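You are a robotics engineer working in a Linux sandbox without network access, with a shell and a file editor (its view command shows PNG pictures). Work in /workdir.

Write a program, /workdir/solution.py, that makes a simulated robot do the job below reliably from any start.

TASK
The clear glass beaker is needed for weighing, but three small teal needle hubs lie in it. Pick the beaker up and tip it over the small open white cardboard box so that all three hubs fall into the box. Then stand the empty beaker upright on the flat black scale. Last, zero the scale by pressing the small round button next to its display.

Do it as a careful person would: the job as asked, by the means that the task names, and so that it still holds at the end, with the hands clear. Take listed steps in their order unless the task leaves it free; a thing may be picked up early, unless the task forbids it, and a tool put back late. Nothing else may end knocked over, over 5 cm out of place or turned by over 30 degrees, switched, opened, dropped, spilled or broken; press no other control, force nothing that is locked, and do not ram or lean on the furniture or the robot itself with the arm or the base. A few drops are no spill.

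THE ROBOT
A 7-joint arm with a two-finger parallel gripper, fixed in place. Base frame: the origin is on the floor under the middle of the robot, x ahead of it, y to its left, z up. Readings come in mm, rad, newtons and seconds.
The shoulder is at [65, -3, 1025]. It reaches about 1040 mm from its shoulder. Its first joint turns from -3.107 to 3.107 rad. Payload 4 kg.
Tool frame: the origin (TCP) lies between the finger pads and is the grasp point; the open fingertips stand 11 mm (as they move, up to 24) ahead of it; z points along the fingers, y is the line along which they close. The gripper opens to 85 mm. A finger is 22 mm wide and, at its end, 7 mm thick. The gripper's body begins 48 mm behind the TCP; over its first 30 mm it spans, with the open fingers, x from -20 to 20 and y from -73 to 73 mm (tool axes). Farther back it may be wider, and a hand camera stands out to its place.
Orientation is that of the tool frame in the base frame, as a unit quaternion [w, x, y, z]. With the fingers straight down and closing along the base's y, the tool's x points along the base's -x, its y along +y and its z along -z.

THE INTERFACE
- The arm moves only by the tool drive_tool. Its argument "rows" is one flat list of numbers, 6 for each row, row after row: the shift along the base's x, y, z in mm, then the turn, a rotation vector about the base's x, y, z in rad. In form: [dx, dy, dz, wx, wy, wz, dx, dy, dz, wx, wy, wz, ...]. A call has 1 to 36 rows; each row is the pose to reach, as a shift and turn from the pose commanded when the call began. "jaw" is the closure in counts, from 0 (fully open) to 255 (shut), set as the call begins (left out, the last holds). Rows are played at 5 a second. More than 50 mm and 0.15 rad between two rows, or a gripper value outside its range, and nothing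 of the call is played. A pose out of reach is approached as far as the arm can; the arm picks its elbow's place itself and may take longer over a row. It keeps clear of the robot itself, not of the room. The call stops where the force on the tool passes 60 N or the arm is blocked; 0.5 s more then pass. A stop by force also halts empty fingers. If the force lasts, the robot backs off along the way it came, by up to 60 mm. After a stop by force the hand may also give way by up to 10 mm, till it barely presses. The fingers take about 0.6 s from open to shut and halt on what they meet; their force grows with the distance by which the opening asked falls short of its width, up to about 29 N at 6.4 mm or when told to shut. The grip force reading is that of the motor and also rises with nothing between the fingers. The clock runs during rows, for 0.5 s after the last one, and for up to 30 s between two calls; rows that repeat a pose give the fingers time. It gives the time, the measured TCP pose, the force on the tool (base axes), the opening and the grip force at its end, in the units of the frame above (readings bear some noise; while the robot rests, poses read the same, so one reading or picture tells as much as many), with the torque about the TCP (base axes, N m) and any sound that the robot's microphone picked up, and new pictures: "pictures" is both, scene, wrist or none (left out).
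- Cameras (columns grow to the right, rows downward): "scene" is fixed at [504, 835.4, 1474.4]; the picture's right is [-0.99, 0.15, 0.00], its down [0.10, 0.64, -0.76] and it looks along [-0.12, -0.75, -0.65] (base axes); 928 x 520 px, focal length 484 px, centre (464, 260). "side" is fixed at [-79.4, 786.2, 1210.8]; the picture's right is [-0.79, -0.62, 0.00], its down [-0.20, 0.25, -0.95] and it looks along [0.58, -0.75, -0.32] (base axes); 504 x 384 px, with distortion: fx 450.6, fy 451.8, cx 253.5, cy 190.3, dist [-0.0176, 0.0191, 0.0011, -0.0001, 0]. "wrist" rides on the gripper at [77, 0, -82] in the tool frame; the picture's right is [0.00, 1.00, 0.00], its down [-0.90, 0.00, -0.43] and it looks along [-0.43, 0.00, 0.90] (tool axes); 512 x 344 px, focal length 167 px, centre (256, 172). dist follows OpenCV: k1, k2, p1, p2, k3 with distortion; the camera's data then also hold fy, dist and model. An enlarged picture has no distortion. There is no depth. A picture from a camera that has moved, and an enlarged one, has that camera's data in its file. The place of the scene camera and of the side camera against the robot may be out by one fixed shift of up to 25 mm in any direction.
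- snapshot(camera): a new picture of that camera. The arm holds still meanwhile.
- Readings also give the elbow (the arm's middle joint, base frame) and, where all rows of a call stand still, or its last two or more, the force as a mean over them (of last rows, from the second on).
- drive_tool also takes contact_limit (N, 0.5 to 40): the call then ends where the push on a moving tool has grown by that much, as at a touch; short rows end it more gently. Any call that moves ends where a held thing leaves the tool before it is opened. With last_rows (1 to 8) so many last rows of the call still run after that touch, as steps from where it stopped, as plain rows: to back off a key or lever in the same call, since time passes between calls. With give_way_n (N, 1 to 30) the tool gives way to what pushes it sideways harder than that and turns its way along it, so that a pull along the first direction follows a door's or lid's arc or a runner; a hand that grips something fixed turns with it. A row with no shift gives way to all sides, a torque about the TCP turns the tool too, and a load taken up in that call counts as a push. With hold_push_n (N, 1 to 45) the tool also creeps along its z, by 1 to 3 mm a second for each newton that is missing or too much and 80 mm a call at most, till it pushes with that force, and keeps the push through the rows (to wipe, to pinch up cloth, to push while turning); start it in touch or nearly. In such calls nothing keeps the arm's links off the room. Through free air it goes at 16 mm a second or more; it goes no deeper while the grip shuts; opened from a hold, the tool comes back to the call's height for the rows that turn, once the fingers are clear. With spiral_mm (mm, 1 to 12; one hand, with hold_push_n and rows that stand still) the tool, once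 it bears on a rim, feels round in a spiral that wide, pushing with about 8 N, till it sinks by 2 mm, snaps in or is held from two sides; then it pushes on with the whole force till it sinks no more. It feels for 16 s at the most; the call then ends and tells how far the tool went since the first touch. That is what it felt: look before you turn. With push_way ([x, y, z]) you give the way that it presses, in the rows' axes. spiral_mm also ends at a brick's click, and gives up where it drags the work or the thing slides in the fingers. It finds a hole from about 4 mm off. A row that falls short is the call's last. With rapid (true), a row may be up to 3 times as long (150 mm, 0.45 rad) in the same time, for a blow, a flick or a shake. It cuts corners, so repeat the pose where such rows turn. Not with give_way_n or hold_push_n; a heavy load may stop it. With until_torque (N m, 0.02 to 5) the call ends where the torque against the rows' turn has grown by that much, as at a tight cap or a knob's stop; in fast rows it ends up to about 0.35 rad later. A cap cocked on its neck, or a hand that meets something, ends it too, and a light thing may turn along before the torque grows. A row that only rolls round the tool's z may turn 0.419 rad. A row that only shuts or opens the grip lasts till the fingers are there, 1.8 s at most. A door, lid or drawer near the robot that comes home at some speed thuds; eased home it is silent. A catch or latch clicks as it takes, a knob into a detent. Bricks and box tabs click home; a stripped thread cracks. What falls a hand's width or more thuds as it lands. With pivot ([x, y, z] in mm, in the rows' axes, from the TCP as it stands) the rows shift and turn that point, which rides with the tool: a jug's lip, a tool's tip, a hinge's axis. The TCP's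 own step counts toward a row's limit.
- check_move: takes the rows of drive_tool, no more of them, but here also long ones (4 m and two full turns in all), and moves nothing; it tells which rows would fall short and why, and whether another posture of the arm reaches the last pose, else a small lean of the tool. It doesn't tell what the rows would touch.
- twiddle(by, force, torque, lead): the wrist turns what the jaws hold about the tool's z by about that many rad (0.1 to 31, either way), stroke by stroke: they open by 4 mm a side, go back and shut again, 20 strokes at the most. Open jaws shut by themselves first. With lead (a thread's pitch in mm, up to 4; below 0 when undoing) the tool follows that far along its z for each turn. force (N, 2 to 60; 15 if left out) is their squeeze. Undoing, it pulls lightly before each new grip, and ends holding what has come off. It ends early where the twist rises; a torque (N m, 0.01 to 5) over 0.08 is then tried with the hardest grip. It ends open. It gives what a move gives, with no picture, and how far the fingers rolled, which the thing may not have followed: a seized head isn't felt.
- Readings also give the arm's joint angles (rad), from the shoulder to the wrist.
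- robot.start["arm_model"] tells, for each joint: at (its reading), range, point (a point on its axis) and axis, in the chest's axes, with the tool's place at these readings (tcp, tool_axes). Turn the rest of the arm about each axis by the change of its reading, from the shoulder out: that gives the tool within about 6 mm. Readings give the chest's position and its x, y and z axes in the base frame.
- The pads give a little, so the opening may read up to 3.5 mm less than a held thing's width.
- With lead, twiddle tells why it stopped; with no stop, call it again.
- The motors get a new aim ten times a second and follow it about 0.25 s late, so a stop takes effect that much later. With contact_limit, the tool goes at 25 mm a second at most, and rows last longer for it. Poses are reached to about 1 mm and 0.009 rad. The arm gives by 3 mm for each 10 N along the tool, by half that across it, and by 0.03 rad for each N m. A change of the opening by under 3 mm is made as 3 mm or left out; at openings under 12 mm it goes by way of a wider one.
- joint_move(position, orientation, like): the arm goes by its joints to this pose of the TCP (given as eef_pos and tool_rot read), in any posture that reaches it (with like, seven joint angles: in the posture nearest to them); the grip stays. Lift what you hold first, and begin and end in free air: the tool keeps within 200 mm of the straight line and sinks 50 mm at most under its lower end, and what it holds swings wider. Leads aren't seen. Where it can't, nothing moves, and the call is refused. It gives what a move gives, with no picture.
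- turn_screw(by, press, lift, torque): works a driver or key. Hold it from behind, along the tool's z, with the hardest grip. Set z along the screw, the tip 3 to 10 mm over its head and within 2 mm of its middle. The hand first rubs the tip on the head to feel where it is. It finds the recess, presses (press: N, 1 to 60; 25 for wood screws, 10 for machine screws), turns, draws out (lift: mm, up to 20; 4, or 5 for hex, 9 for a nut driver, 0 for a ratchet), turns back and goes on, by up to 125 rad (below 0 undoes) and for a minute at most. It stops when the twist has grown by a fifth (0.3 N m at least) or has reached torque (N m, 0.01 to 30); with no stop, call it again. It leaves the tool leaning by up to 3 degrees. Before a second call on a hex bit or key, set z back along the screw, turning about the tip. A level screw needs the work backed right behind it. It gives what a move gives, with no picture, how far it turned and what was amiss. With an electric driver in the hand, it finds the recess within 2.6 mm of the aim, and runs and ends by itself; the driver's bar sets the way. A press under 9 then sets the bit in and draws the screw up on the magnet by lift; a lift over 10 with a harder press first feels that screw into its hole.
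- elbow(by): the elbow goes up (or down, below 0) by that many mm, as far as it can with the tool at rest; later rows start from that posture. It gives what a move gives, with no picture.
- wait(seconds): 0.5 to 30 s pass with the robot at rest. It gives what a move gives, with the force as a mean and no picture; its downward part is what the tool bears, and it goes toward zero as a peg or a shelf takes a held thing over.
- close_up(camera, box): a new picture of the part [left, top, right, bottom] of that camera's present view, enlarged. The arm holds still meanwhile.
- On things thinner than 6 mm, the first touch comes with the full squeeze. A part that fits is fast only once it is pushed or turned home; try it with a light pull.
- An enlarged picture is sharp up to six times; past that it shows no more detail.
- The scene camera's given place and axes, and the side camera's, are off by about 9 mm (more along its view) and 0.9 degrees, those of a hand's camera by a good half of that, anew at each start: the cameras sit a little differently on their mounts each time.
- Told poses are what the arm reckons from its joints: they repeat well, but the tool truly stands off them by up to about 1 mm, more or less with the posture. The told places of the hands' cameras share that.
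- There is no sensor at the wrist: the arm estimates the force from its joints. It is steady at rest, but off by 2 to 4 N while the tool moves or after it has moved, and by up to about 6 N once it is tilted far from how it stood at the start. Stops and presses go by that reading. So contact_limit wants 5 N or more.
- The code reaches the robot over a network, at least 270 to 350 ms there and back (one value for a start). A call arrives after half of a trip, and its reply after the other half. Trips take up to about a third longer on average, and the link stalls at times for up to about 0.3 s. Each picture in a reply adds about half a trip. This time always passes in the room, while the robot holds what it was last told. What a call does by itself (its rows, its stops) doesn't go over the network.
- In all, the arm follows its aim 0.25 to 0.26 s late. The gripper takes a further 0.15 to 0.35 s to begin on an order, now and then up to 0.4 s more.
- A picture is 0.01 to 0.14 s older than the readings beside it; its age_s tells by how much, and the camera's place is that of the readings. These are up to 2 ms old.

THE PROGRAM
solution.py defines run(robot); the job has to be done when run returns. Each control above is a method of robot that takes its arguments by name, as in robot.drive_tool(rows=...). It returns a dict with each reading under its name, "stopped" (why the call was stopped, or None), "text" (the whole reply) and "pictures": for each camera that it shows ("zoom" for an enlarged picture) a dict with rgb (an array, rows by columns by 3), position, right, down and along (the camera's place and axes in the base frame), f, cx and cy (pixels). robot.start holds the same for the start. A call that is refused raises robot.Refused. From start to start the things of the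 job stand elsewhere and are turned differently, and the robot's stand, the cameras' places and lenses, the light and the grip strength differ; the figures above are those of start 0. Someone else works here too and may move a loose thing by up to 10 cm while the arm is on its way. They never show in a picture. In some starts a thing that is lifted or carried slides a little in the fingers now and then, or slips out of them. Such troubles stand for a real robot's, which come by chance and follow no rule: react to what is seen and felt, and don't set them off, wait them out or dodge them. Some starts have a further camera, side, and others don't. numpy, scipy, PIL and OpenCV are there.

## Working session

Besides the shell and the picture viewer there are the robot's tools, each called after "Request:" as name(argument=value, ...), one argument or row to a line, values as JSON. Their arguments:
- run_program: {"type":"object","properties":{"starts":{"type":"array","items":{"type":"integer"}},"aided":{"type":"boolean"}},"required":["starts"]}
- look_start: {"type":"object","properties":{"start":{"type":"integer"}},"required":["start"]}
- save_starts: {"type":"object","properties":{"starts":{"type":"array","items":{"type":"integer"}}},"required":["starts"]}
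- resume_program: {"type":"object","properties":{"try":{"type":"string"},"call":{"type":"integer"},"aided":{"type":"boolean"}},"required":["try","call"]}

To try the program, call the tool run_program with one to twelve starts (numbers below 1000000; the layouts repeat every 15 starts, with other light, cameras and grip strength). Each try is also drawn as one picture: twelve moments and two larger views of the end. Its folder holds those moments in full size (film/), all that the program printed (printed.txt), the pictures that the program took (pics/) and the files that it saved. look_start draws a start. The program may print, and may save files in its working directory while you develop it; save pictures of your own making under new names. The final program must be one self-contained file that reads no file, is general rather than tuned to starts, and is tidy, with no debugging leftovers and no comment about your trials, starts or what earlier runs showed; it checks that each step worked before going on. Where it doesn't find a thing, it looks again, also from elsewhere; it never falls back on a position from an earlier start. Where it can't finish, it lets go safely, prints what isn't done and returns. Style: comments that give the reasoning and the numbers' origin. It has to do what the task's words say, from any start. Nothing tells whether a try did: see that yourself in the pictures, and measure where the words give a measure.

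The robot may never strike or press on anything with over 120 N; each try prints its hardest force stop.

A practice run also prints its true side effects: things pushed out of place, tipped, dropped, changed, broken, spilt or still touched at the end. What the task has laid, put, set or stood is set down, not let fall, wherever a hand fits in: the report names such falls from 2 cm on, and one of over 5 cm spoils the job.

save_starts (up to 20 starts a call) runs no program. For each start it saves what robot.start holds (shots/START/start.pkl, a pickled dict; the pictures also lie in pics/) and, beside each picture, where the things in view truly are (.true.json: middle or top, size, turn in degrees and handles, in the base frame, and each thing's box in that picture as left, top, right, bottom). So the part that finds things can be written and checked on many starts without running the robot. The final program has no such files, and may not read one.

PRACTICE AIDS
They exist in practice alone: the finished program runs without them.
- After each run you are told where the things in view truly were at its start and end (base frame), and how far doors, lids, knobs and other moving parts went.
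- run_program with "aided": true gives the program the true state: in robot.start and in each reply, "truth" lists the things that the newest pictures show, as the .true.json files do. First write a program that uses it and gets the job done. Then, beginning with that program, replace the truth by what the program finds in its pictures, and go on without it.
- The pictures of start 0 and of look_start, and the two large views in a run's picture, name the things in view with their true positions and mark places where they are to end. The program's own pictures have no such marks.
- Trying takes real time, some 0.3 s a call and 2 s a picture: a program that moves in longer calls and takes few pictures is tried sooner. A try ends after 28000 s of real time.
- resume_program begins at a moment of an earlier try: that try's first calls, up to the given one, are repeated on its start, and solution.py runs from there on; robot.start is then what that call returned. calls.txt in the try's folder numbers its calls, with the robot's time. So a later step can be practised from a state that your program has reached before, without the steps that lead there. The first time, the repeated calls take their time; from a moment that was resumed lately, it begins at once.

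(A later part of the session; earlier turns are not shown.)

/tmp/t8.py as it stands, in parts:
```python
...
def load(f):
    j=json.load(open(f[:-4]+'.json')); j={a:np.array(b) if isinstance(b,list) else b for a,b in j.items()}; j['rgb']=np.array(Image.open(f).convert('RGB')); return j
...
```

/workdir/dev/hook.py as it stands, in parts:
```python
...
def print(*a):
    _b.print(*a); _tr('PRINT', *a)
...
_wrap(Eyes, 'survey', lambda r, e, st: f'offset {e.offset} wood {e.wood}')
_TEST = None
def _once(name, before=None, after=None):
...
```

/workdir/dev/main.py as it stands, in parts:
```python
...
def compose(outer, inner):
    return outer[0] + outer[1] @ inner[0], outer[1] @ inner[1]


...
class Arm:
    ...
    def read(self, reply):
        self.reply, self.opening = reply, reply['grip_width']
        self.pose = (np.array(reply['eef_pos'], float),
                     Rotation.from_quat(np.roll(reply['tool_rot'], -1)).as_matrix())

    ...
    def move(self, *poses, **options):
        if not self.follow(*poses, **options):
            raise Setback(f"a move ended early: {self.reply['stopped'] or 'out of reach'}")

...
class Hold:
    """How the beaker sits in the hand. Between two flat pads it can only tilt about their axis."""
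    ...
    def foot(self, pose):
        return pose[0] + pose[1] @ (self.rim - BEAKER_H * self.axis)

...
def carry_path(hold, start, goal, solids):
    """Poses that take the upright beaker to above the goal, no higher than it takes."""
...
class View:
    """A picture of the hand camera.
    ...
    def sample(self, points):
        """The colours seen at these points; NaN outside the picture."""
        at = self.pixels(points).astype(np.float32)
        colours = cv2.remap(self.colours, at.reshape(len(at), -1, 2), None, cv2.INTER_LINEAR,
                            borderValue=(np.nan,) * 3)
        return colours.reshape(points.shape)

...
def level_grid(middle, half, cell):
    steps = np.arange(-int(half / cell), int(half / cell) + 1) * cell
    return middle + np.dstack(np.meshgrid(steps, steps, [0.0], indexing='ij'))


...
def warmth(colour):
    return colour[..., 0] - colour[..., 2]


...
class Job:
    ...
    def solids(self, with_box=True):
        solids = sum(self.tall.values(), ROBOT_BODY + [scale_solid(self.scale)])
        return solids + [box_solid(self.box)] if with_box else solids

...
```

```bash
cd /workdir && sed -n 800,1189p dev/main.py
```

```text
        if not seen:
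            wide = self.close_up(np.append(place[:2], thing.top), NUDGE + thing.radius)
            for guess in search([wide], thing, place, NUDGE, self.table)[:2]:
                seen = seen or self.confirm(thing, guess.place)
        return seen

    def held_rim(self, hold):
        """The hold as the camera sees it, searched round the last one; None if it is unclear."""
        rim, axes = compose(self.arm.pose, hold.frame)
        # A rim that has come nearer to the camera needs the wider picture.
        for margin in (18, 40):
            seen, share = fit_hold(self.close_up(rim, BEAKER_R + margin, axes), hold)
            if share > 0.55:
                return seen
        return None

    def teal_in_beaker(self, hold):
        """How many square mm of the held beaker's floor, or just round it, look teal."""
        floor, axes = hold.foot(self.arm.pose), compose(self.arm.pose, hold.frame)[1]
        disc = level_grid(4 * UP, BEAKER_R + 8, 1.0)
        teal = is_teal(self.close_up(floor, BEAKER_R + 15, axes).sample(floor + disc @ axes.T))
        return (teal & (np.linalg.norm(disc, axis=-1) < BEAKER_R + 8)).sum()

    def wood_under_beaker(self, hold):
        """Whether wood shows through the far half of the floor; the walls mirror it in any case."""
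        floor, axes = hold.foot(self.arm.pose), compose(self.arm.pose, hold.frame)[1]
        points = level_grid(np.array([16.0, 0.0, 0.0]), 14, 2.0) @ axes.T + floor
        view = self.close_up(floor, BEAKER_R + 15, axes)
        return np.nanmedian(warmth(view.sample(points))) > -0.15

    def teal_at_box(self, box):
        """How many square mm look teal in the box, and on the table round it."""
        view = self.close_up(box.place - BOX_H * UP, 130)
        area = level_grid(np.append(box.place[:2], TABLE + 3), 130, 1.0)
        teal = is_teal(view.sample(area))
        # What is seen through the box's mouth lies in it.
        rays = area - view.position
        mouth = view.position + rays * (BOX.top - view.position[2]) / rays[..., 2:]
        inside = box_solid(box).distance(mouth) < 2
        return (teal & inside).sum(), (teal & ~inside).sum()

    def display_is_zero(self, scale):
        """Whether the first figure on the display is a 0; None if it can't be read."""
        view = self.close_up(scale.point(DISPLAY_AT), 40)
        cell = 0.25
        x, y = np.meshgrid(np.arange(-27, 27, cell), np.arange(10.5, -10.5, -cell))
        points = scale.place + (DISPLAY_AT + np.dstack([x, y, 0 * x])) @ turn('z', scale.yaw).T
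        if not view.shows(points).all():
            return None
        # Strokes are 2 wide, so what is darker than its surroundings within 4 is ink, in glare too.
        ink = cv2.morphologyEx(view.sample(points).mean(-1), cv2.MORPH_BLACKHAT, np.ones((17, 17)))
        if np.percentile(ink, 97) < 0.15:
            return None
        mask = np.uint8(ink > np.percentile(ink, 97) / 2)
        contours, links = cv2.findContours(mask, cv2.RETR_CCOMP, cv2.CHAIN_APPROX_SIMPLE)
        boxes = [cv2.boundingRect(contour) for contour in contours]
        figures = [k for k, box in enumerate(boxes) if links[0, k, 3] < 0 and box[3] * cell > 8]
        if not figures:
            return None
        # The hole of a 0 is nearly as tall as the figure; those of 6, 8 and 9 are under half.
        first = min(figures, key=lambda k: boxes[k][0])
        holes = [box for k, box in enumerate(boxes) if links[0, k, 3] == first]
        return any(hole[3] > 0.6 * boxes[first][3] for hole in holes)


# ------------------------------------------------------------------------------------- the job

def box_solid(box):
    return Solid(box.place, BOX.top, half=(BOX_L / 2, BOX_W / 2), yaw=box.yaw)


def scale_solid(scale):
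    return Solid(scale.place, SCALE.top, half=(SCALE_W / 2, SCALE_L / 2), yaw=scale.yaw)


class Job:
    def __init__(self, robot):
        self.arm = Arm(robot)
        self.eyes = Eyes(self.arm)
        self.beaker = self.box = self.scale = None   # where each was last seen standing
        self.tall = {}                               # solids round the bottle and the bin
        self.doubted = []                            # places where a slanting look missed a thing
        self.hold = None                             # set while the beaker is in the hand
        self.first_seen = None                       # the hold as it looked right after gripping
        self.emptied = self.hubs_in_box = self.placed = self.zeroed = False

    def solids(self, with_box=True):
        solids = sum(self.tall.values(), ROBOT_BODY + [scale_solid(self.scale)])
        return solids + [box_solid(self.box)] if with_box else solids

    def beaker_foot(self):
        return self.beaker.place - BEAKER_H * UP

    def beaker_on_pan(self):
        """Standing at the scale's height, and within 35 of the pan's middle, wholly on it."""
        rim = self.beaker.place
        return rim[2] > BEAKER.top and apart(rim, self.scale.point(PAN_AT)) < 35

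    # Finding things

    def inspect(self, thing, near, tries=2):
        """Look down on a place for a thing, if need be from another side."""
        for pose in list(look_poses(np.append(near[:2], thing.top)))[:tries]:
            self.arm.travel(pose, FROM_ABOVE)
            seen = self.eyes.find(thing, near)
            if seen:
                return seen
        return None

    def locate(self, thing, views):
        for guess in search(views, thing, WORK_MIDDLE, WORK_HALF, self.eyes.table):
            seen = self.inspect(thing, guess.place)
            if seen:
                return seen
        return None

    def look_round(self, stations):
        self.arm.jaw(0)
        views = self.eyes.survey(stations)
        for thing, shape in TALL_THINGS:
            # An obstacle that isn't there does less harm than one that is missed: a guess will do.
            # The close look does without the bin's slot, which the flap hides from above.
            for guess in search(views, thing, WORK_MIDDLE, WORK_HALF, self.eyes.table)[:1]:
                seen = self.inspect(replace(thing, parts=thing.parts[:2]), guess.place)
                place = (seen or guess).place
                self.tall[thing.name] = [Solid(place, TABLE + top, radius) for top, radius in shape]
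        self.scale = self.locate(SCALE, views)
        self.box = self.locate(BOX, views)
        self.beaker = self.locate(BEAKER, views)
        if self.emptied and self.scale and not self.beaker:
            self.beaker = self.inspect(BEAKER_ON_SCALE, self.scale.place, tries=4)
        for thing, seen in ((SCALE, self.scale), (BOX, self.box), (BEAKER, self.beaker)):
            if not seen:
                raise Setback(f'the {thing.name} was not found standing on the table')

    def doubt(self, thing, last):
        """A slanting look has missed a thing, so it has to be looked for from above.

        If that was done already and found it in this same place, the clearer view is believed.
        """
        if not any(apart(last.place, place) < 8 for place in self.doubted):
            self.doubted.append(last.place)
            raise Setback(f'the {thing.name} is not seen where it stood')
        return last

    # Handling the beaker

    def check_beaker(self, within):
        """Look at the standing beaker again, and make sure that it is still where it was."""
        last = self.beaker.place
        looks = BEAKER_ON_SCALE if last[2] > BEAKER.top else BEAKER_FROM_SIDE
        seen = self.eyes.confirm(looks, last)
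        still_there = seen and apart(seen.place, last) <= within
        self.beaker = seen if still_there else self.doubt(BEAKER, self.beaker)

    def reach_for_beaker(self):
        """Bring the open fingers round the beaker, looking anew at each stage of the way."""
        heading = plan_side_approach(self.beaker_foot(), FIRST_HOLD, self.solids())

        def grip():
            return FIRST_HOLD.upright(self.beaker_foot(), heading)
        back = backed_off(grip())
        self.arm.travel(raised(back, HIGH - back[0][2]), FROM_SIDE)
        # Up to 15 is corrected on the way; in the end the open fingers leave 7 on either side.
        self.arm.move(raised(back, 75))
        self.check_beaker(15)
        self.arm.move(backed_off(grip()))
        self.check_beaker(15)
        self.arm.move(backed_off(grip()), grip(), step=10)
        self.check_beaker(5)

    def pick_up(self):
        self.reach_for_beaker()
        self.arm.jaw(255)
        if not self.arm.holds_beaker():
            raise Setback('the fingers did not close on the beaker')
        self.hold = FIRST_HOLD
        self.first_seen = self.eyes.held_rim(FIRST_HOLD) or FIRST_HOLD
        self.arm.move(raised(self.arm.aim, 20), step=8)
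        self.check_hold()
        # While the table is this near, a new grip is cheap: a slide of 10 is reason enough.
        self.need_reserve(BEAKER_H - GRIP_HEIGHT - 10)

    def check_hold(self):
        """Make sure that the beaker is still held, and follow any slide in the fingers."""
        if not self.arm.holds_beaker():
            raise Setback('the beaker has slipped out of the fingers')
        # The spout and the flared lip skew the fit a little, so only its changes count.
        rim_error = self.first_seen.rim - FIRST_HOLD.rim
        lean_error = self.first_seen.lean - FIRST_HOLD.lean
        seen = self.eyes.held_rim(Hold(self.hold.rim + rim_error, self.hold.lean + lean_error))
        if seen:
            hold = Hold(seen.rim - rim_error, seen.lean - lean_error)
            shift, tilt = np.linalg.norm(hold.rim - self.hold.rim), abs(hold.lean - self.hold.lean)
            if shift > 2 or tilt > 2.5:              # less is the fit's own scatter
                self.hold = hold

    def need_reserve(self, height=22):
        """The rim has to stand this high above the middle of the pads: by default, their width."""
        if self.hold.reserve < height or abs(self.hold.lean - GRIP_LEAN) > 20:
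            raise Setback('the beaker has slid too far in the fingers')

    def carry_above(self, goal):
        """Lift the beaker and, if it is still held well, take it across."""
        path = carry_path(self.hold, self.arm.aim, goal, self.solids())
        self.arm.move(path[0])
        self.check_hold()
        self.need_reserve()
        self.arm.move(*path)
        self.check_hold()

    def at_beakers_place(self):
        return (self.beaker and self.arm.bend == FROM_SIDE
                and apart(self.arm.aim[0], self.beaker.place) < 25)

    def bring_back(self):
        """Take the beaker to just above where it stood, in one go: it may be hanging by its lip."""
        here, hover = self.arm.aim, self.beaker_foot() + 15 * UP
        if not self.at_beakers_place():
            goal = self.hold.upright(hover, plan_side_approach(hover, self.hold, self.solids()))
            # With the TCP 130 above the box, the beaker clears it at any roll.
            clear = raised(here, max(0, BOX.top + 130 - here[0][2]))
            upright = clear[0], tool_axes(self.arm.heading, self.hold.lean)
            self.arm.move(clear, upright, *carry_path(self.hold, upright, goal, self.solids()), goal)
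        elif self.hold.foot(here)[2] > hover[2]:
            self.arm.move(self.hold.upright(hover, self.arm.heading))

    def set_down(self, height):
        """Lower the beaker till it bears on what is under it, let go and draw the hand back."""
        for _ in range(6):
            above = self.hold.foot(self.arm.aim)[2]
            # 6 N is just over the force reading's error. The move ends 12 under the table's top.
            self.arm.follow(raised(self.arm.aim, TABLE - 12 - above), step=2.5, contact_limit=6)
            reached = self.hold.foot(self.arm.pose)[2]
            # A touch at another height than expected has to come twice to be believed.
            if abs(reached - height) < 4 or above - reached < 2 or not self.arm.holds_beaker():
                break
        self.arm.jaw(0)
        self.hold = None
        self.arm.move(backed_off(self.arm.aim), step=15)

    def let_go(self):
        """Free the hand and lift it clear. A held beaker goes back to where it was taken from."""
        if self.hold and self.arm.holds_beaker():
            try:
                self.bring_back()
            except Setback as why:
                print(f'The beaker could not be brought back: {why}.')
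        if self.hold and self.arm.holds_beaker():
            self.set_down(self.beaker_foot()[2])
        else:
            self.hold = None
            self.arm.jaw(0)
            if self.at_beakers_place():
                self.arm.follow(backed_off(self.arm.aim), step=15)
        self.arm.rise_to(HIGH)

    # The steps of the task

    def tip_over_box(self):
        box = box_solid(self.box)
        plan = plan_pour(self.hold, box, self.solids(with_box=False), self.arm.heading)
        path = pour_path(self.hold, box, *plan)
        aiming = [raised(pose, AIM_RISE) for pose in path[:AIM_STEP + 1]]
        self.carry_above(aiming[0])
        self.need_reserve()
        self.arm.move(*aiming)
        self.check_hold()
        self.need_reserve()
        # A finger and the picture's edge may hide half of the box, at a quarter of its score.
        seen = self.eyes.confirm(replace(BOX, enough=0.6), self.box.place)
        self.box = seen or self.doubt(BOX, self.box)
        before = self.eyes.teal_in_beaker(self.hold)
        path = pour_path(self.hold, box_solid(self.box), *plan)[AIM_STEP:]
        self.arm.move(path[0])
        # From this close only a part of the box shows: enough to see that it is still there.
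        if not self.eyes.confirm(replace(BOX, enough=0.55), self.box.place):
            self.doubt(BOX, self.box)
        # Slowly (14 a second), so that the hubs drop from the lip and are not flung.
        self.arm.move(*path, swing=0.05)
        self.arm.read(self.arm.robot.wait(seconds=1.0))
        self.arm.move(*path[::-1])
        self.arm.move(aiming[-1])
        self.check_hold()
        # One hub left would be a third of the teal seen before.
        self.emptied = self.eyes.teal_in_beaker(self.hold) < max(0.12 * before, 15)
        self.arm.move(*aiming[::-1])

    def empty_beaker(self):
        for _ in range(3):
            self.tip_over_box()
            if self.emptied:
                return
        raise Setback('the beaker could not be emptied over the box')

    def stand_on_scale(self):
        pan = self.scale.point(PAN_AT)
        heading = plan_side_approach(pan, self.hold, self.solids())

        def hover():
            """Upright, 30 above the pan; down to 12 as the beaker comes to hang by its lip."""
            height = np.clip(self.hold.reserve + PAD_BELOW, 12, 30)
            return self.hold.upright(pan + height * UP, heading)
        self.carry_above(hover())
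        self.arm.move(hover())
        self.check_hold()
        if self.eyes.wood_under_beaker(self.hold):
            self.doubt(SCALE, self.scale)
        self.arm.move(hover())
        self.set_down(pan[2])
        seen = self.eyes.find(BEAKER_ON_SCALE, pan) or self.inspect(BEAKER_ON_SCALE, pan, tries=4)
        if not seen:
            raise Setback('the beaker is not seen upright on the scale')
        self.beaker = seen

    def check_box(self):
        self.box = self.inspect(BOX, self.box.place) or self.box
        inside, outside = self.eyes.teal_at_box(self.box)
        # A hub covers 30 square mm on end and 70 lying. None is left in the beaker, so it remains
        # to see that the teal inside is enough for three, and that none lies outside.
        self.hubs_in_box = inside >= 90 and outside < 30

    def read_scale(self):
        """Find the scale anew; tells whether it shows zero, or None if glare hides the figures."""
        display, found = self.scale.point(DISPLAY_AT), False
        for pose in look_poses(display):
            self.arm.travel(pose, FROM_ABOVE)
            seen = self.eyes.find(SCALE, self.scale.place)
            if seen:
                self.scale, found = seen, True
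                zero = self.eyes.display_is_zero(seen)
                if zero is not None:
                    return zero
        if not found:
            raise Setback('the scale is no longer seen where it stood')
        return None

    def zero_scale(self):
        self.arm.jaw(255)
        self.read_scale()
        self.placed = self.beaker_on_pan()
        if not self.placed:
            raise Setback('the beaker does not stand on the middle of the pan')
        # A key takes 3 to 40 N: begin gently, and press harder only if it has not worked.
        for force in (6, 15, 30, 40):
            button = self.scale.point(BUTTON_AT)
            beaker = Solid(self.beaker.place, self.beaker.place[2], BEAKER_R + 5)
            touch = button + SHUT_TIP * UP, plan_press(button, sum(self.tall.values(), [beaker]))
            high = raised(touch, HIGH - touch[0][2])
            self.arm.travel(high, FROM_ABOVE)
            self.arm.move(raised(touch, 8))
            # The key goes 2 deep, and the arm gives by 3 for each 10 N.
            self.arm.follow(raised(touch, -6 - 0.3 * force), step=1.5, contact_limit=force)
            clicked = 'click' in self.arm.reply['text']
            self.arm.move(high)
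            zero = self.read_scale()
            if zero or (zero is None and clicked):
                self.zeroed = True
                return
        raise Setback('the scale does not show zero')

    def do(self, stations):
        """Do whatever is left of the task, beginning with a look at the whole table."""
        self.look_round(stations)
        if not self.beaker_on_pan():
            self.pick_up()
            if not self.emptied:
                self.empty_beaker()
            self.stand_on_scale()
        self.check_box()
        self.zero_scale()


def run(robot):
    job = Job(robot)
    for attempt in range(8):
        try:
            job.do(SURVEYS[attempt % 2])
            break
        except (Setback, robot.Refused) as why:
            print(f'Setback: {why}.')
        try:
            job.let_go()
        except (Setback, robot.Refused) as why:
            print(f'While letting go: {why}.')
    for step, done in (('empty the beaker', job.emptied),
                       ('get all three hubs into the box', job.hubs_in_box),
                       ('stand the beaker on the scale', job.placed),
                       ('zero the scale', job.zeroed)):
        print('Done:' if done else 'Not done:', step)
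```

```bash
cd /workdir && cat dev/ends.py && python3 dev/ends.py 017; ls runs | tail -30
```

```text
# last box close-up and last display close-up of each try
import sys,glob,cv2,numpy as np,re
ims=[]
for d in sorted(glob.glob(f'/workdir/runs/{sys.argv[1]}_start*'),key=lambda d:int(re.findall(r'\d+$',d)[0])):
    p=sorted(f for f in glob.glob(d+'/pics/*zoom*.png'))
    box=cv2.imread(p[-5]); h,w=box.shape[:2]; box=box[h//5:4*h//5,w//4:3*w//4]
    row=np.hstack([cv2.resize(box,(300,240)),cv2.resize(cv2.imread(p[-2]),(357,240)),cv2.resize(cv2.imread(p[-1]),(180,240))])
    cv2.putText(row,d.split('start')[-1],(4,20),0,0.7,(0,0,255),2); ims.append(row)
if len(ims)%2: ims.append(ims[0]*0)
cv2.imwrite('/tmp/ends.png',np.vstack([np.hstack(ims[k:k+2]) for k in range(0,len(ims),2)]))
014_start112
015_start203
015_start204
015_start205
015_start206
015_start207
015_start208
015_start209
015_start210
016_start211
016_start212
016_start213
016_start214
016_start215
016_start216
016_start217
017_start214
017_start300
017_start301
017_start302
017_start303
017_start304
017_start305
017_start306
018_start305
019_start105
019_start11
019_start14
019_start214
019_start305
```

View /tmp/ends.png

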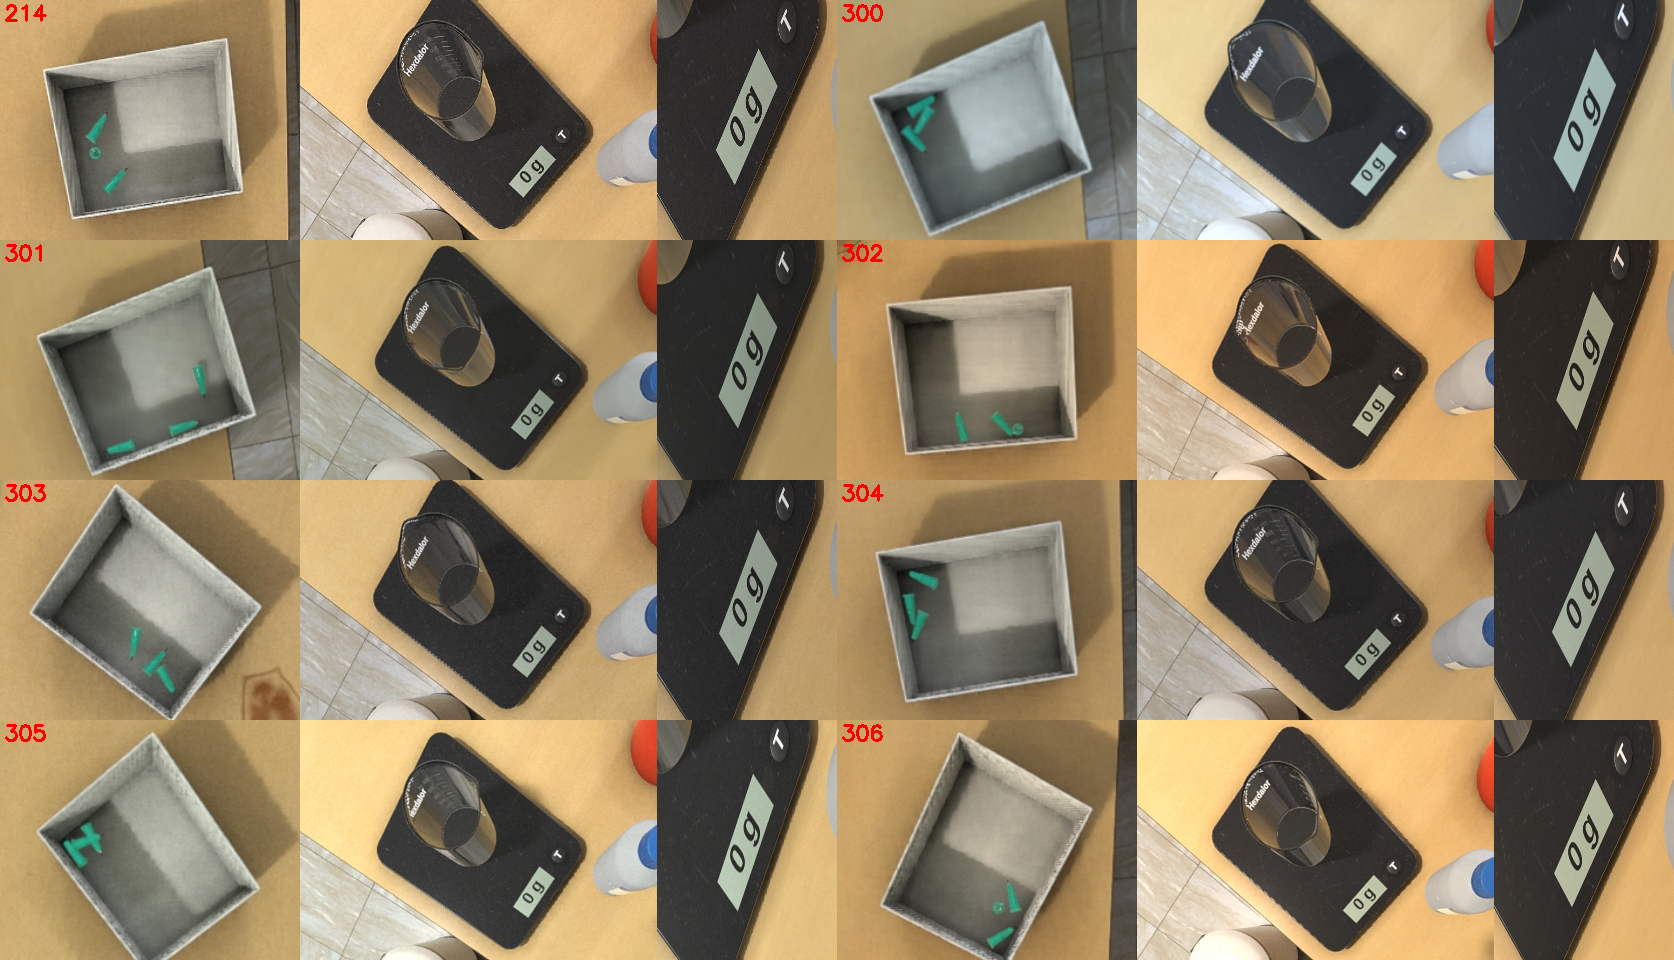

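```bash
cd /workdir && python3 - <<'E'
s=open('dev/main.py').read()
a="""            self.arm.move(clear, upright, *carry_path(self.hold, upright, goal, self.solids()), goal)
"""
b="""            across = carry_path(self.hold, upright, goal, self.solids())
            self.arm.move(clear, upright, *across, goal)
"""
assert s.count(a)==1
s=s.replace(a,b)
open('dev/main.py','w').write(s)
E
awk 'length>100{print FILENAME": "FNR": "length}' dev/main.py
(cat dev/main.py; sed "s/^_TEST = None/_TEST = 'beaker+box'/" dev/hook.py) > solution.py; python3 -m py_compile solution.py && grep -n "^_TEST" solution.py; cat dev/summ.sh
```

```text
1242:_TEST = 'beaker+box'
#!/bin/bash
# one compact block per run: prints, lowest scores, teal numbers
for d in $(ls -d /workdir/runs/$1_start* | sort -t t -k3 -n); do
python3 - "$d" <<'P'
import sys,re
d=sys.argv[1]; t=open(d+'/trace.txt').read()
sc={}
for m in re.finditer(r'^confirm \[\d+\] (\w+) (NONE|.*score (\S+))',t,re.M): sc.setdefault(m[1],[]).append('X' if m[2]=='NONE' else m[3][1:] if m[3][0]=='0' else '1')
held=[(float(m[1]),float(m[2])) if m[1] else None for m in re.finditer(r'^held_rim \[\d+\] (?:\[ *(\S+) .*?lean (\S+)|NONE)',t,re.M)]
print(d.split('/')[-1],' '.join(k[:3]+':'+','.join(v) for k,v in sc.items()))
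print('   hold',' '.join('None' if h is None else f'{h[0]:.0f}/{h[1]:.0f}' for h in held),'teal',re.findall(r'teal_in_beaker \S+ (\d+)',t),re.findall(r'int64\((\d+)\)',t),'disp',re.findall(r'display_is_zero \S+ (\w+)',t),'clicks',t.count('click'),'thud' if 'thud' in t else '')
for l in re.findall(r'^PRINT (.*)',t,re.M):
    if not l.startswith('Done'): print('   !',l[:150])
P
done
```

Request:
run_program(
  starts=[3,8,12],
  aided=true,
)

```text
start 3: the program ran to its end; ended at 370 s after 150 calls; force stops 0; side effects: none; picture: runs/020_start3/film.png
truly, at the start (base frame, mm): lab beaker middle [577.0, -69.0, 797.0], turned -69.0 degrees; needle box middle [547.0, 64.0, 779.0], turned -120.0 degrees; kitchen scale pan top [465.0, 428.0, 768.0], turned 0.0 degrees; kitchen scale tare button middle [520.0, 324.0, 769.0], slid to -0.0 (shut 0.0, open 2.0)
truly, at the end (base frame, mm): lab beaker middle [468.0, 430.0, 815.0], turned -70.0 degrees; needle box middle [547.0, 64.0, 779.0], turned -120.0 degrees; kitchen scale pan top [465.0, 428.0, 768.0], turned 0.0 degrees; kitchen scale tare button middle [520.0, 324.0, 769.0], slid to -0.0 (shut 0.0, open 2.0); alcohol bottle cap middle [550.0, 250.0, 893.0], turned 10.0 degrees; alcohol bottle middle [550.0, 250.0, 824.0], turned 10.0 degrees; kitchen scale middle [465.0, 410.0, 759.0], turned 0.0 degrees; sharps bin flap middle [686.0, 328.0, 898.0], turned to 150.0 degrees (shut 0.0, open 150.0); sharps bin middle [700.0, 290.0, 817.0], turned 20.0 degrees
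truly, parts that move: kitchen scale tare button slides from 0 (shut) to 2 (open) mm: -0 at the start, -0 to 1.2 on the way, -0 at the end; sharps bin flap turns from 0 (shut) to 150 (open) degrees: 150 at the start, 150 to 150 on the way, 150 at the end
Setback: the beaker is not seen where it stood.
Setback: the box is not seen where it stood.
Done: empty the beaker
Done: get all three hubs into the box
Done: stand the beaker on the scale
Done: zero the scale

start 8: the program ran to its end; ended at 378 s after 151 calls; force stops 0; side effects: none; picture: runs/020_start8/film.png
truly, at the start (base frame, mm): lab beaker middle [541.0, 70.0, 797.0], turned -127.0 degrees; needle box middle [572.0, -84.0, 779.0], turned -160.0 degrees; broken needle hub middle [524.0, 81.0, 756.0], turned -127.0 degrees; broken needle hub middle [526.0, 67.0, 756.0], turned -127.0 degrees; kitchen scale pan top [415.0, 428.0, 768.0], turned 0.0 degrees; kitchen scale tare button middle [470.0, 324.0, 769.0], slid to -0.0 (shut 0.0, open 2.0); alcohol bottle cap middle [500.0, 250.0, 893.0], turned 10.0 degrees; alcohol bottle middle [500.0, 250.0, 824.0], turned 10.0 degrees; sharps bin flap middle [636.0, 328.0, 898.0], turned to 150.0 degrees (shut 0.0, open 150.0); kitchen scale middle [415.0, 410.0, 759.0], turned 0.0 degrees; sharps bin middle [650.0, 290.0, 817.0], turned 20.0 degrees
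truly, at the end (base frame, mm): lab beaker middle [415.0, 430.0, 815.0], turned 5.0 degrees; needle box middle [572.0, -84.0, 779.0], turned -160.0 degrees; kitchen scale pan top [415.0, 428.0, 768.0], turned 0.0 degrees; kitchen scale tare button middle [470.0, 324.0, 769.0], slid to -0.0 (shut 0.0, open 2.0); alcohol bottle cap middle [500.0, 250.0, 893.0], turned 10.0 degrees; alcohol bottle middle [500.0, 250.0, 824.0], turned 10.0 degrees; kitchen scale middle [415.0, 410.0, 759.0], turned 0.0 degrees; sharps bin flap middle [636.0, 328.0, 898.0], turned to 150.0 degrees (shut 0.0, open 150.0); sharps bin middle [650.0, 290.0, 817.0], turned 20.0 degrees
truly, parts that move: kitchen scale tare button slides from 0 (shut) to 2 (open) mm: -0 at the start, -0 to 1.5 on the way, -0 at the end; sharps bin flap turns from 0 (shut) to 150 (open) degrees: 150 at the start, 150 to 150 on the way, 150 at the end
Setback: the beaker is not seen where it stood.
Setback: the box is not seen where it stood.
Done: empty the beaker
Done: get all three hubs into the box
Done: stand the beaker on the scale
Done: zero the scale

start 12: the program ran to its end; ended at 487 s after 189 calls; force stops 0; side effects: none; picture: runs/020_start12/film.png
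truly, at the start (base frame, mm): lab beaker middle [473.0, -168.0, 797.0], turned -97.0 degrees; needle box middle [629.0, -138.0, 779.0], turned -171.0 degrees; kitchen scale pan top [465.0, 378.0, 768.0], turned 0.0 degrees; kitchen scale tare button middle [520.0, 274.0, 769.0], slid to -0.0 (shut 0.0, open 2.0); alcohol bottle cap middle [550.0, 200.0, 893.0], turned 10.0 degrees; alcohol bottle middle [550.0, 200.0, 824.0], turned 10.0 degrees; sharps bin flap middle [686.0, 278.0, 898.0], turned to 150.0 degrees (shut 0.0, open 150.0); kitchen scale middle [465.0, 360.0, 759.0], turned 0.0 degrees; sharps bin middle [700.0, 240.0, 817.0], turned 20.0 degrees
truly, at the end (base frame, mm): lab beaker middle [469.0, 376.0, 815.0], turned 77.0 degrees; needle box middle [629.0, -138.0, 779.0], turned -171.0 degrees; kitchen scale pan top [465.0, 378.0, 768.0], turned 0.0 degrees; kitchen scale tare button middle [520.0, 274.0, 769.0], slid to -0.0 (shut 0.0, open 2.0); alcohol bottle cap middle [550.0, 200.0, 893.0], turned 10.0 degrees; alcohol bottle middle [550.0, 200.0, 824.0], turned 10.0 degrees; kitchen scale middle [465.0, 360.0, 759.0], turned 0.0 degrees; sharps bin flap middle [686.0, 278.0, 898.0], turned to 150.0 degrees (shut 0.0, open 150.0); sharps bin middle [700.0, 240.0, 817.0], turned 20.0 degrees
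truly, parts that move: kitchen scale tare button slides from 0 (shut) to 2 (open) mm: -0 at the start, -0 to 0.9 on the way, -0 at the end; sharps bin flap turns from 0 (shut) to 150 (open) degrees: 150 at the start, 150 to 150 on the way, 150 at the end
Setback: the beaker is not seen where it stood.
Setback: the box is not seen where it stood.
Setback: the beaker has slid too far in the fingers.
Done: empty the beaker
Done: get all three hubs into the box
Done: stand the beaker on the scale
Done: zero the scale
```

```bash
cd /workdir && bash dev/summ.sh 020; grep -n -A22 "PRINT Setback: the box" runs/020_start3/trace.txt | cut -c1-200; grep -n -B14 -A10 "PRINT Setback: the beaker has slid" runs/020_start12/trace.txt | cut -c1-220
```

```text
020_start3 bin:.77,.78,.78 bot:.95,.95,.94 sca:.97,.98,.95,.93,.87 box:1,1,X,1,.93,.73,1 bea:.82,X,.83,.94,.72,.77,.65,.94,.77,.69,.76
   hold 43/68 43/68 43/67 43/67 43/67 44/68 44/68 44/68 44/68 44/67 44/67 44/68 44/68 44/68 teal ['0', '0'] ['222', '0'] disp ['False', 'True'] clicks 1 
   ! Setback: the beaker is not seen where it stood.
   ! Setback: the box is not seen where it stood.
020_start8 bin:.78,.78,.79 bot:.88,.86,.88 sca:1,.97,.98,1,.97 box:1,1,X,1,.88,.62,1 bea:.53,X,.51,.89,.88,.79,.62,.89,.84,.73,.81
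   hold 44/68 44/68 44/68 44/68 44/69 44/67 44/68 44/67 44/67 44/66 44/66 44/67 44/67 44/68 teal ['233', '0'] ['131', '0'] disp ['False', 'True'] clicks 1 
   ! Setback: the beaker is not seen where it stood.
   ! Setback: the box is not seen where it stood.
020_start12 bin:.78,.78,.78,.78 bot:.88,.88,.91,.89 sca:1,1,1,1,.93,.92 box:1,1,X,1,1,.74,.64,1 bea:.73,X,.57,.93,.68,.64,.83,.94,.77,.64,.60,.94,.80,.70,.69
   hold 44/68 44/68 44/68 44/67 44/68 45/68 33/78 44/68 44/68 46/72 46/71 46/72 46/72 51/73 53/74 53/74 teal ['139', '0'] ['317', '0'] disp ['False', 'True'] clicks 1 
   ! Setback: the beaker is not seen where it stood.
   ! Setback: the box is not seen where it stood.
   ! Setback: the beaker has slid too far in the fingers.
85:PRINT Setback: the box is not seen where it stood.
86-  67 drive_tool let_go/bring_back [577. -74. 814.] [-2.6, -0.9, -0.4] 69.7 180.2  
87-  68 drive_tool let_go/set_down [577. -74. 800.] [-2.3, -0.8, 0.4] 69.7 182.8 stopped in row 9: the force on the tool changed by as much as was asked; the commanded pos 
88-  69 drive_tool let_go/set_down/jaw [577. -74. 800.] [-2.1, -0.7, -0.1] 85.3 185.2  
89-  70 drive_tool let_go/set_down [ 560. -148.  840.] [-1.3, 0.0, 0.8] 85.3 187.2  
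90-  71 drive_tool let_go/rise_to [ 561. -148. 1031.] [-3.4, -0.3, 0.5] 85.3 189.4  
91-  72 drive_tool look_round/jaw [ 561. -148. 1030.] [-3.3, -0.4, 0.5] 85.3 191.4  
92-  73 drive_tool look_round/survey/travel [ 712. -192. 1030.] [-1.1, 1.1, -0.4] 85.3 196.8  
93-  74 joint_move look_round/survey/travel/joint_move [ 400.  330. 1060.] [-1.5, -0.6, 1.4] 85.3 201.9  
94-  77 joint_move look_round/survey/travel/joint_move [ 400.    0. 1060.] [-2.5, -0.1, 0.5] 85.3 205.7  
95-  80 joint_move look_round/survey/travel/joint_move [ 560. -160. 1050.] [-1.9, -0.8, 0.9] 85.3 213.4  
96-survey [37] offset [-7.6  2.4  6. ] wood [5.2 5.1 4.8]
97-    search bin 420.0 [([701.0, 291.0], 0.51)]
98-  83 joint_move look_round/inspect/travel/joint_move [ 627.  257. 1030.] [-0.4, -1.1, 0.2] 85.3 224.6  
99-    search bin 12 [([701.0, 294.0], 0.78)]
100-confirm [38] bin [701.8 290.1 884. ] yaw 0.1 score 0.78 err [1.8 0.1]
101-    search bottle 420.0 [([551.0, 252.0], 0.89)]
102-  85 joint_move look_round/inspect/travel/joint_move [ 480.  216. 1030.] [-0.1, 0.1, 0.0] 85.3 229.0  
103-    search bottle 12 [([551.0, 252.0], 0.94), ([563.0, 240.0], 0.11)]
104-confirm [39] bottle [551.4 251.2 896. ] yaw -0.0 score 0.94 err [1.4 1.2]
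105-    search scale 420.0 [([467.0, 411.0], 0.74)]
106-  87 joint_move look_round/locate/inspect/travel/joint_move [ 404.  347. 1030.] [-0.4, -1.8, 0.8] 85.3 237.7  
107-    search scale 12 [([467.0, 411.0], 0.95)]
119-  95 drive_tool pick_up/reach_for_beaker/travel [ 450.  -93. 1030.] [0.8, -0.7, 1.8] 85.2 277.7  
120-  96 drive_tool pick_up/reach_for_beaker [450. -94. 914.] [1.7, -0.5, 3.2] 85.2 279.4  
121-    search beaker 12 [([475.0, -167.0], 0.94)]
122-confirm [43] beaker [ 474.7 -166.   845. ] yaw 2.0 score 0.94 err [0.7 1. ]
123-  98 drive_tool pick_up/reach_for_beaker [450. -91. 839.] [0.6, -1.3, 1.2] 85.2 281.3  
124-    search beaker 12 [([475.0, -166.0], 0.77)]
125-confirm [44] beaker [ 473.9 -165.7  845. ] yaw -0.0 score 0.77 err [-0.1  1.3]
126-  100 drive_tool pick_up/reach_for_beaker [ 472. -163.  799.] [1.4, -0.7, 1.9] 85.2 284.7  
127-    search beaker 12 [([475.0, -167.0], 0.64)]
128-confirm [45] beaker [ 474.6 -166.6  845. ] yaw -5.2 score 0.64 err [0.6 0.4]
129-  102 drive_tool pick_up/jaw [ 472. -162.  799.] [0.4, -0.8, 2.1] 69.6 287.8  
130-held_rim [46] [44.8 -0.2 -8.2] lean 68.5 true centre in tool [1.  0.8 5.7] tilt 0
131-  104 drive_tool pick_up [ 472. -162.  820.] [1.5, -2.2, 1.5] 70.3 290.0  
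132-held_rim [47] [32.8 -0.5  1.4] lean 78.3 true centre in tool [-13.9   0.    7.2] tilt 10
133:PRINT Setback: the beaker has slid too far in the fingers.
134-  106 drive_tool let_go/set_down [ 472. -162.  817.] [1.5, -0.7, 3.0] 70.3 292.4 stopped in row 4: the force on the tool changed by as much as was asked; the commanded pos 
135-  107 drive_tool let_go/set_down [ 472. -161.  817.] [0.4, -0.1, 1.9] 70.3 293.8 stopped in row 3: the force on the tool changed by as much as was asked; the commanded pos 
136-  108 drive_tool let_go/set_down/jaw [ 472. -162.  817.] [1.3, 0.7, 1.5] 85.2 296.4  
137-  109 drive_tool let_go/set_down [449. -91. 857.] [0.4, -1.8, 1.4] 85.2 298.5  
138-  110 drive_tool let_go/rise_to [ 449.  -90. 1030.] [0.3, -1.7, 2.0] 85.2 300.5  
139-  111 drive_tool look_round/jaw [ 449.  -91. 1030.] [1.7, -1.7, 2.0] 85.2 302.5  
140-  112 drive_tool look_round/survey/travel [ 723. -154. 1029.] [-1.2, -1.9, 2.9] 85.2 306.8  
141-  113 joint_move look_round/survey/travel/joint_move [ 330.  200. 1080.] [-0.6, 0.2, 0.8] 85.2 312.5  
142-  116 joint_move look_round/survey/travel/joint_move [ 700.  200. 1040.] [-0.9, 0.0, 0.9] 85.2 318.1  
143-  119 joint_move look_round/survey/travel/joint_move [ 680. -120. 1040.] [-1.3, -0.8, 2.3] 85.2 327.6  
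```

```bash
cd /workdir && grep -n "teal_in_beaker\|held_rim" runs/020_start3/trace.txt | cut -c1-160; python3 - <<'E'
import pickle,cv2,numpy as np,glob
L=pickle.load(open('/workdir/runs/020_start3/log.pkl','rb'))
ims=[]
for k,e in enumerate(L):
    if 'teal_in_beaker' in e['tag']:
        print(k,e['tag'],e['wood'],[ (t['name'],np.round(t['centre'])) for t in e['truth'] or [] if 'hub' in t['name']])
        for j in (k-1,k): ims.append(cv2.resize(np.asarray(L[j]['pic']['rgb'])[...,::-1],(768,516)))
cv2.imwrite('/tmp/a.png',np.vstack([np.hstack(ims[:2]),np.hstack(ims[2:4])]))
E
```

```text
73:held_rim [26] [43.3 -0.3 -9.4] lean 67.6 true centre in tool [ 0.5 -1.7  5.8] tilt 0
75:held_rim [27] [43.3 -0.3 -9.4] lean 67.5 true centre in tool [-0.8 -1.8  5.3] tilt 0
78:held_rim [28] [43.3 -0.3 -9.4] lean 67.4 true centre in tool [-0.5 -1.2  6.3] tilt 0
80:held_rim [29] [43.3 -0.3 -9.3] lean 67.3 true centre in tool [-0.2 -1.6  5.7] tilt 0
82:held_rim [30] [43.4 -0.4 -9.6] lean 67.3 true centre in tool [-0.4 -2.   5.8] tilt 51
129:held_rim [46] [43.7  0.6 -9. ] lean 67.8 true centre in tool [ 0.3 -1.   4.9] tilt 0
131:held_rim [47] [43.7  0.6 -9.1] lean 68.0 true centre in tool [-0.3 -0.7  5.4] tilt 0
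133:held_rim [48] [43.8  0.6 -9.1] lean 67.9 true centre in tool [-0.3 -0.7  5.3] tilt 0
135:held_rim [49] [43.7  0.6 -9.2] lean 68.5 true centre in tool [-0.3 -0.3  4.6] tilt 0
137:held_rim [50] [43.8  0.6 -9.2] lean 67.4 true centre in tool [-0.3 -1.5  4.8] tilt 51
140:teal_in_beaker [52] 0
149:held_rim [54] [43.7  0.6 -9.2] lean 67.4 true centre in tool [-0.1 -1.   5. ] tilt 51
150:teal_in_beaker [55] 0
153:held_rim [56] [43.5  0.7 -8.9] lean 68.0 true centre in tool [-0.6 -1.1  4.8] tilt 0
155:held_rim [57] [43.7  0.6 -9.2] lean 68.1 true centre in tool [-0.2 -0.3  5.9] tilt 0
157:held_rim [58] [43.8  0.6 -9.2] lean 68.3 true centre in tool [-0.1 -0.8  5.3] tilt 0
52 empty_beaker/tip_over_box/teal_in_beaker [5.2050366 5.0889297 4.7517486] []
55 empty_beaker/tip_over_box/teal_in_beaker [5.2050366 5.0889297 4.7517486] []
```

View /tmp/a.png

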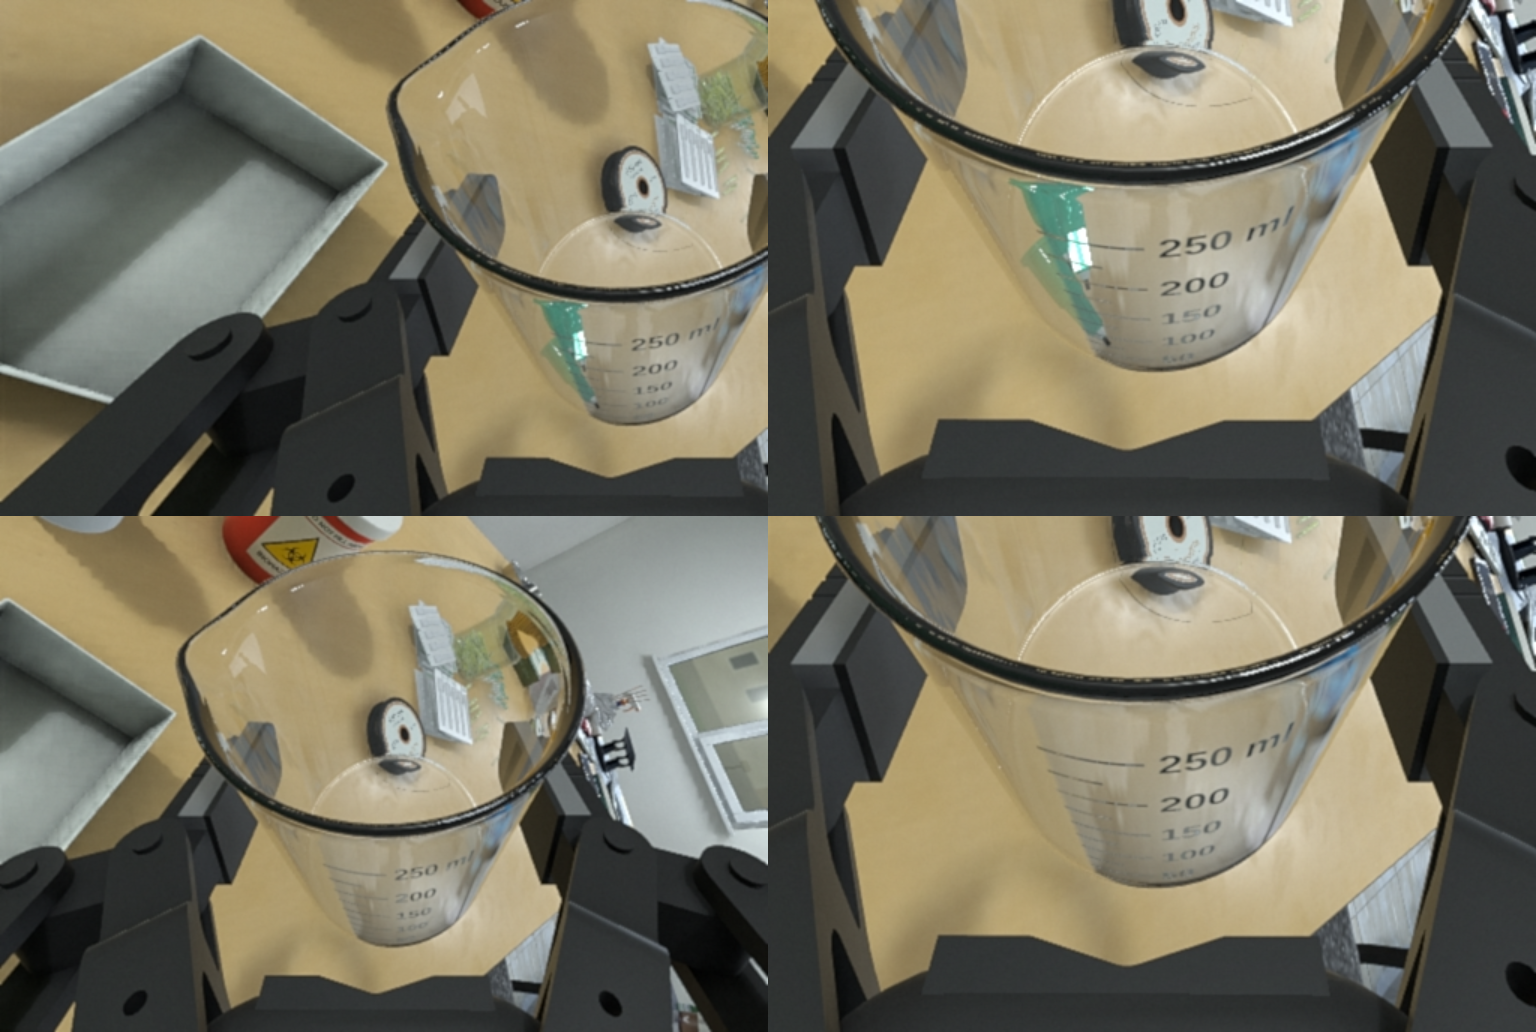

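```bash
cd /workdir && cat > /tmp/t8.py <<'E'
import sys,pickle,glob,numpy as np,re
sys.path.insert(0,'/workdir/dev')
import main as M
rows=[]
for d in sorted(glob.glob('/workdir/runs/0*_start*')):
    try: L=pickle.load(open(d+'/log.pkl','rb'))
    except Exception: continue
    out=[]
    for e in L:
        if 'teal_in_beaker' in e['tag'] and e.get('hold') and 'rim' in e['hold']:
            hold=M.Hold(**e['hold']); pose=e['pose']
            floor,axes=hold.foot(pose),M.compose(pose,hold.frame)[1]
            pic=e['pic']; cam=np.array(pic['position'])
            v=M.View(pic,e['width'],e['offset'],e['wood'],max(0.6,0.4*pic['f']/np.linalg.norm(floor-cam)))
            disc=M.level_grid(4*M.UP,M.BEAKER_R+8,1.0); c=v.sample(floor+disc@axes.T); m=np.linalg.norm(disc,axis=-1)<M.BEAKER_R+8
            g=c[...,1]-c[...,0]; w=M.warmth(c)
            out.append([int(((g>a)&(w<b)&m).sum()) for a,b in ((0.75,-0.9),(0.6,-0.6),(0.5,-0.5),(0.45,-0.45),(0.4,-0.4))]+[int(((g>0.4)&(g+0.5*w>0.1)&(w<-0.3)&m).sum())])
    if out: print(d.split('/')[-1],out)
E
python3 /tmp/t8.py
```

```text
Traceback (most recent call last):
  File "/tmp/t8.py", line 10, in <module>
    if 'teal_in_beaker' in e['tag'] and e.get('hold') and 'rim' in e['hold']:
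                           ~^^^^^^^
KeyError: 'tag'
```

```bash
cd /workdir && sed -i "s/in e\['tag'\]/in e.get('tag','')/" /tmp/t8.py && python3 /tmp/t8.py
```

```text
008_start1 [[219, 241, 255, 265, 271, 271], [0, 0, 0, 0, 0, 0]]
008_start14 [[120, 206, 237, 248, 264, 249], [0, 0, 0, 0, 0, 0]]
009_start1 [[211, 239, 256, 266, 272, 272], [0, 0, 0, 0, 0, 0]]
009_start11 [[204, 224, 242, 249, 252, 252], [0, 0, 0, 0, 0, 0]]
009_start15 [[44, 62, 127, 171, 212, 161], [0, 0, 0, 0, 0, 0]]
009_start20 [[198, 228, 248, 257, 265, 259], [0, 0, 0, 0, 0, 0]]
009_start4 [[256, 289, 301, 311, 320, 306], [0, 0, 0, 0, 0, 0]]
009_start9 [[158, 176, 193, 197, 207, 195], [0, 0, 0, 0, 0, 0]]
010_start21 [[238, 260, 271, 276, 282, 281], [0, 0, 0, 0, 0, 0]]
010_start22 [[108, 130, 184, 217, 237, 218], [0, 0, 0, 0, 0, 0]]
010_start23 [[105, 123, 137, 154, 169, 169], [0, 0, 0, 0, 0, 0]]
010_start25 [[58, 72, 90, 101, 112, 111], [0, 0, 0, 0, 0, 0]]
010_start4 [[286, 313, 333, 342, 350, 337], [0, 0, 0, 0, 0, 0]]
010_start9 [[156, 176, 194, 202, 218, 201], [0, 0, 0, 0, 0, 0]]
011_start13 [[144, 160, 174, 178, 185, 185], [0, 0, 0, 0, 0, 0]]
011_start2 [[131, 156, 164, 168, 177, 172], [0, 0, 0, 0, 0, 0]]
011_start7 [[236, 257, 288, 300, 311, 296], [0, 0, 0, 0, 0, 0]]
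012_start12 [[281, 302, 313, 326, 334, 320], [0, 0, 0, 0, 0, 0]]
012_start3 [[38, 51, 103, 114, 130, 129], [0, 0, 0, 0, 0, 0]]
013_start10 [[196, 221, 232, 243, 249, 249], [0, 0, 0, 0, 0, 0]]
013_start5 [[123, 177, 207, 223, 241, 224], [0, 0, 0, 0, 0, 0]]
013_start6 [[237, 264, 277, 288, 294, 293], [0, 0, 0, 0, 0, 0]]
019_start105 [[66, 117, 180, 205, 227, 217], [0, 0, 0, 0, 0, 0]]
019_start11 [[130, 157, 176, 191, 201, 201], [0, 0, 0, 0, 0, 0]]
019_start14 [[62, 153, 202, 225, 242, 242], [0, 0, 0, 0, 0, 0]]
019_start214 [[273, 291, 306, 315, 324, 314], [0, 0, 0, 0, 0, 0]]
019_start305 [[267, 288, 299, 306, 314, 307], [0, 0, 0, 0, 0, 0]]
020_start12 [[140, 192, 221, 233, 256, 236], [0, 0, 0, 0, 7, 7]]
020_start3 [[0, 33, 75, 89, 113, 105], [0, 0, 0, 1, 2, 0]]
020_start8 [[234, 258, 272, 281, 294, 294], [0, 0, 0, 0, 0, 0]]
```

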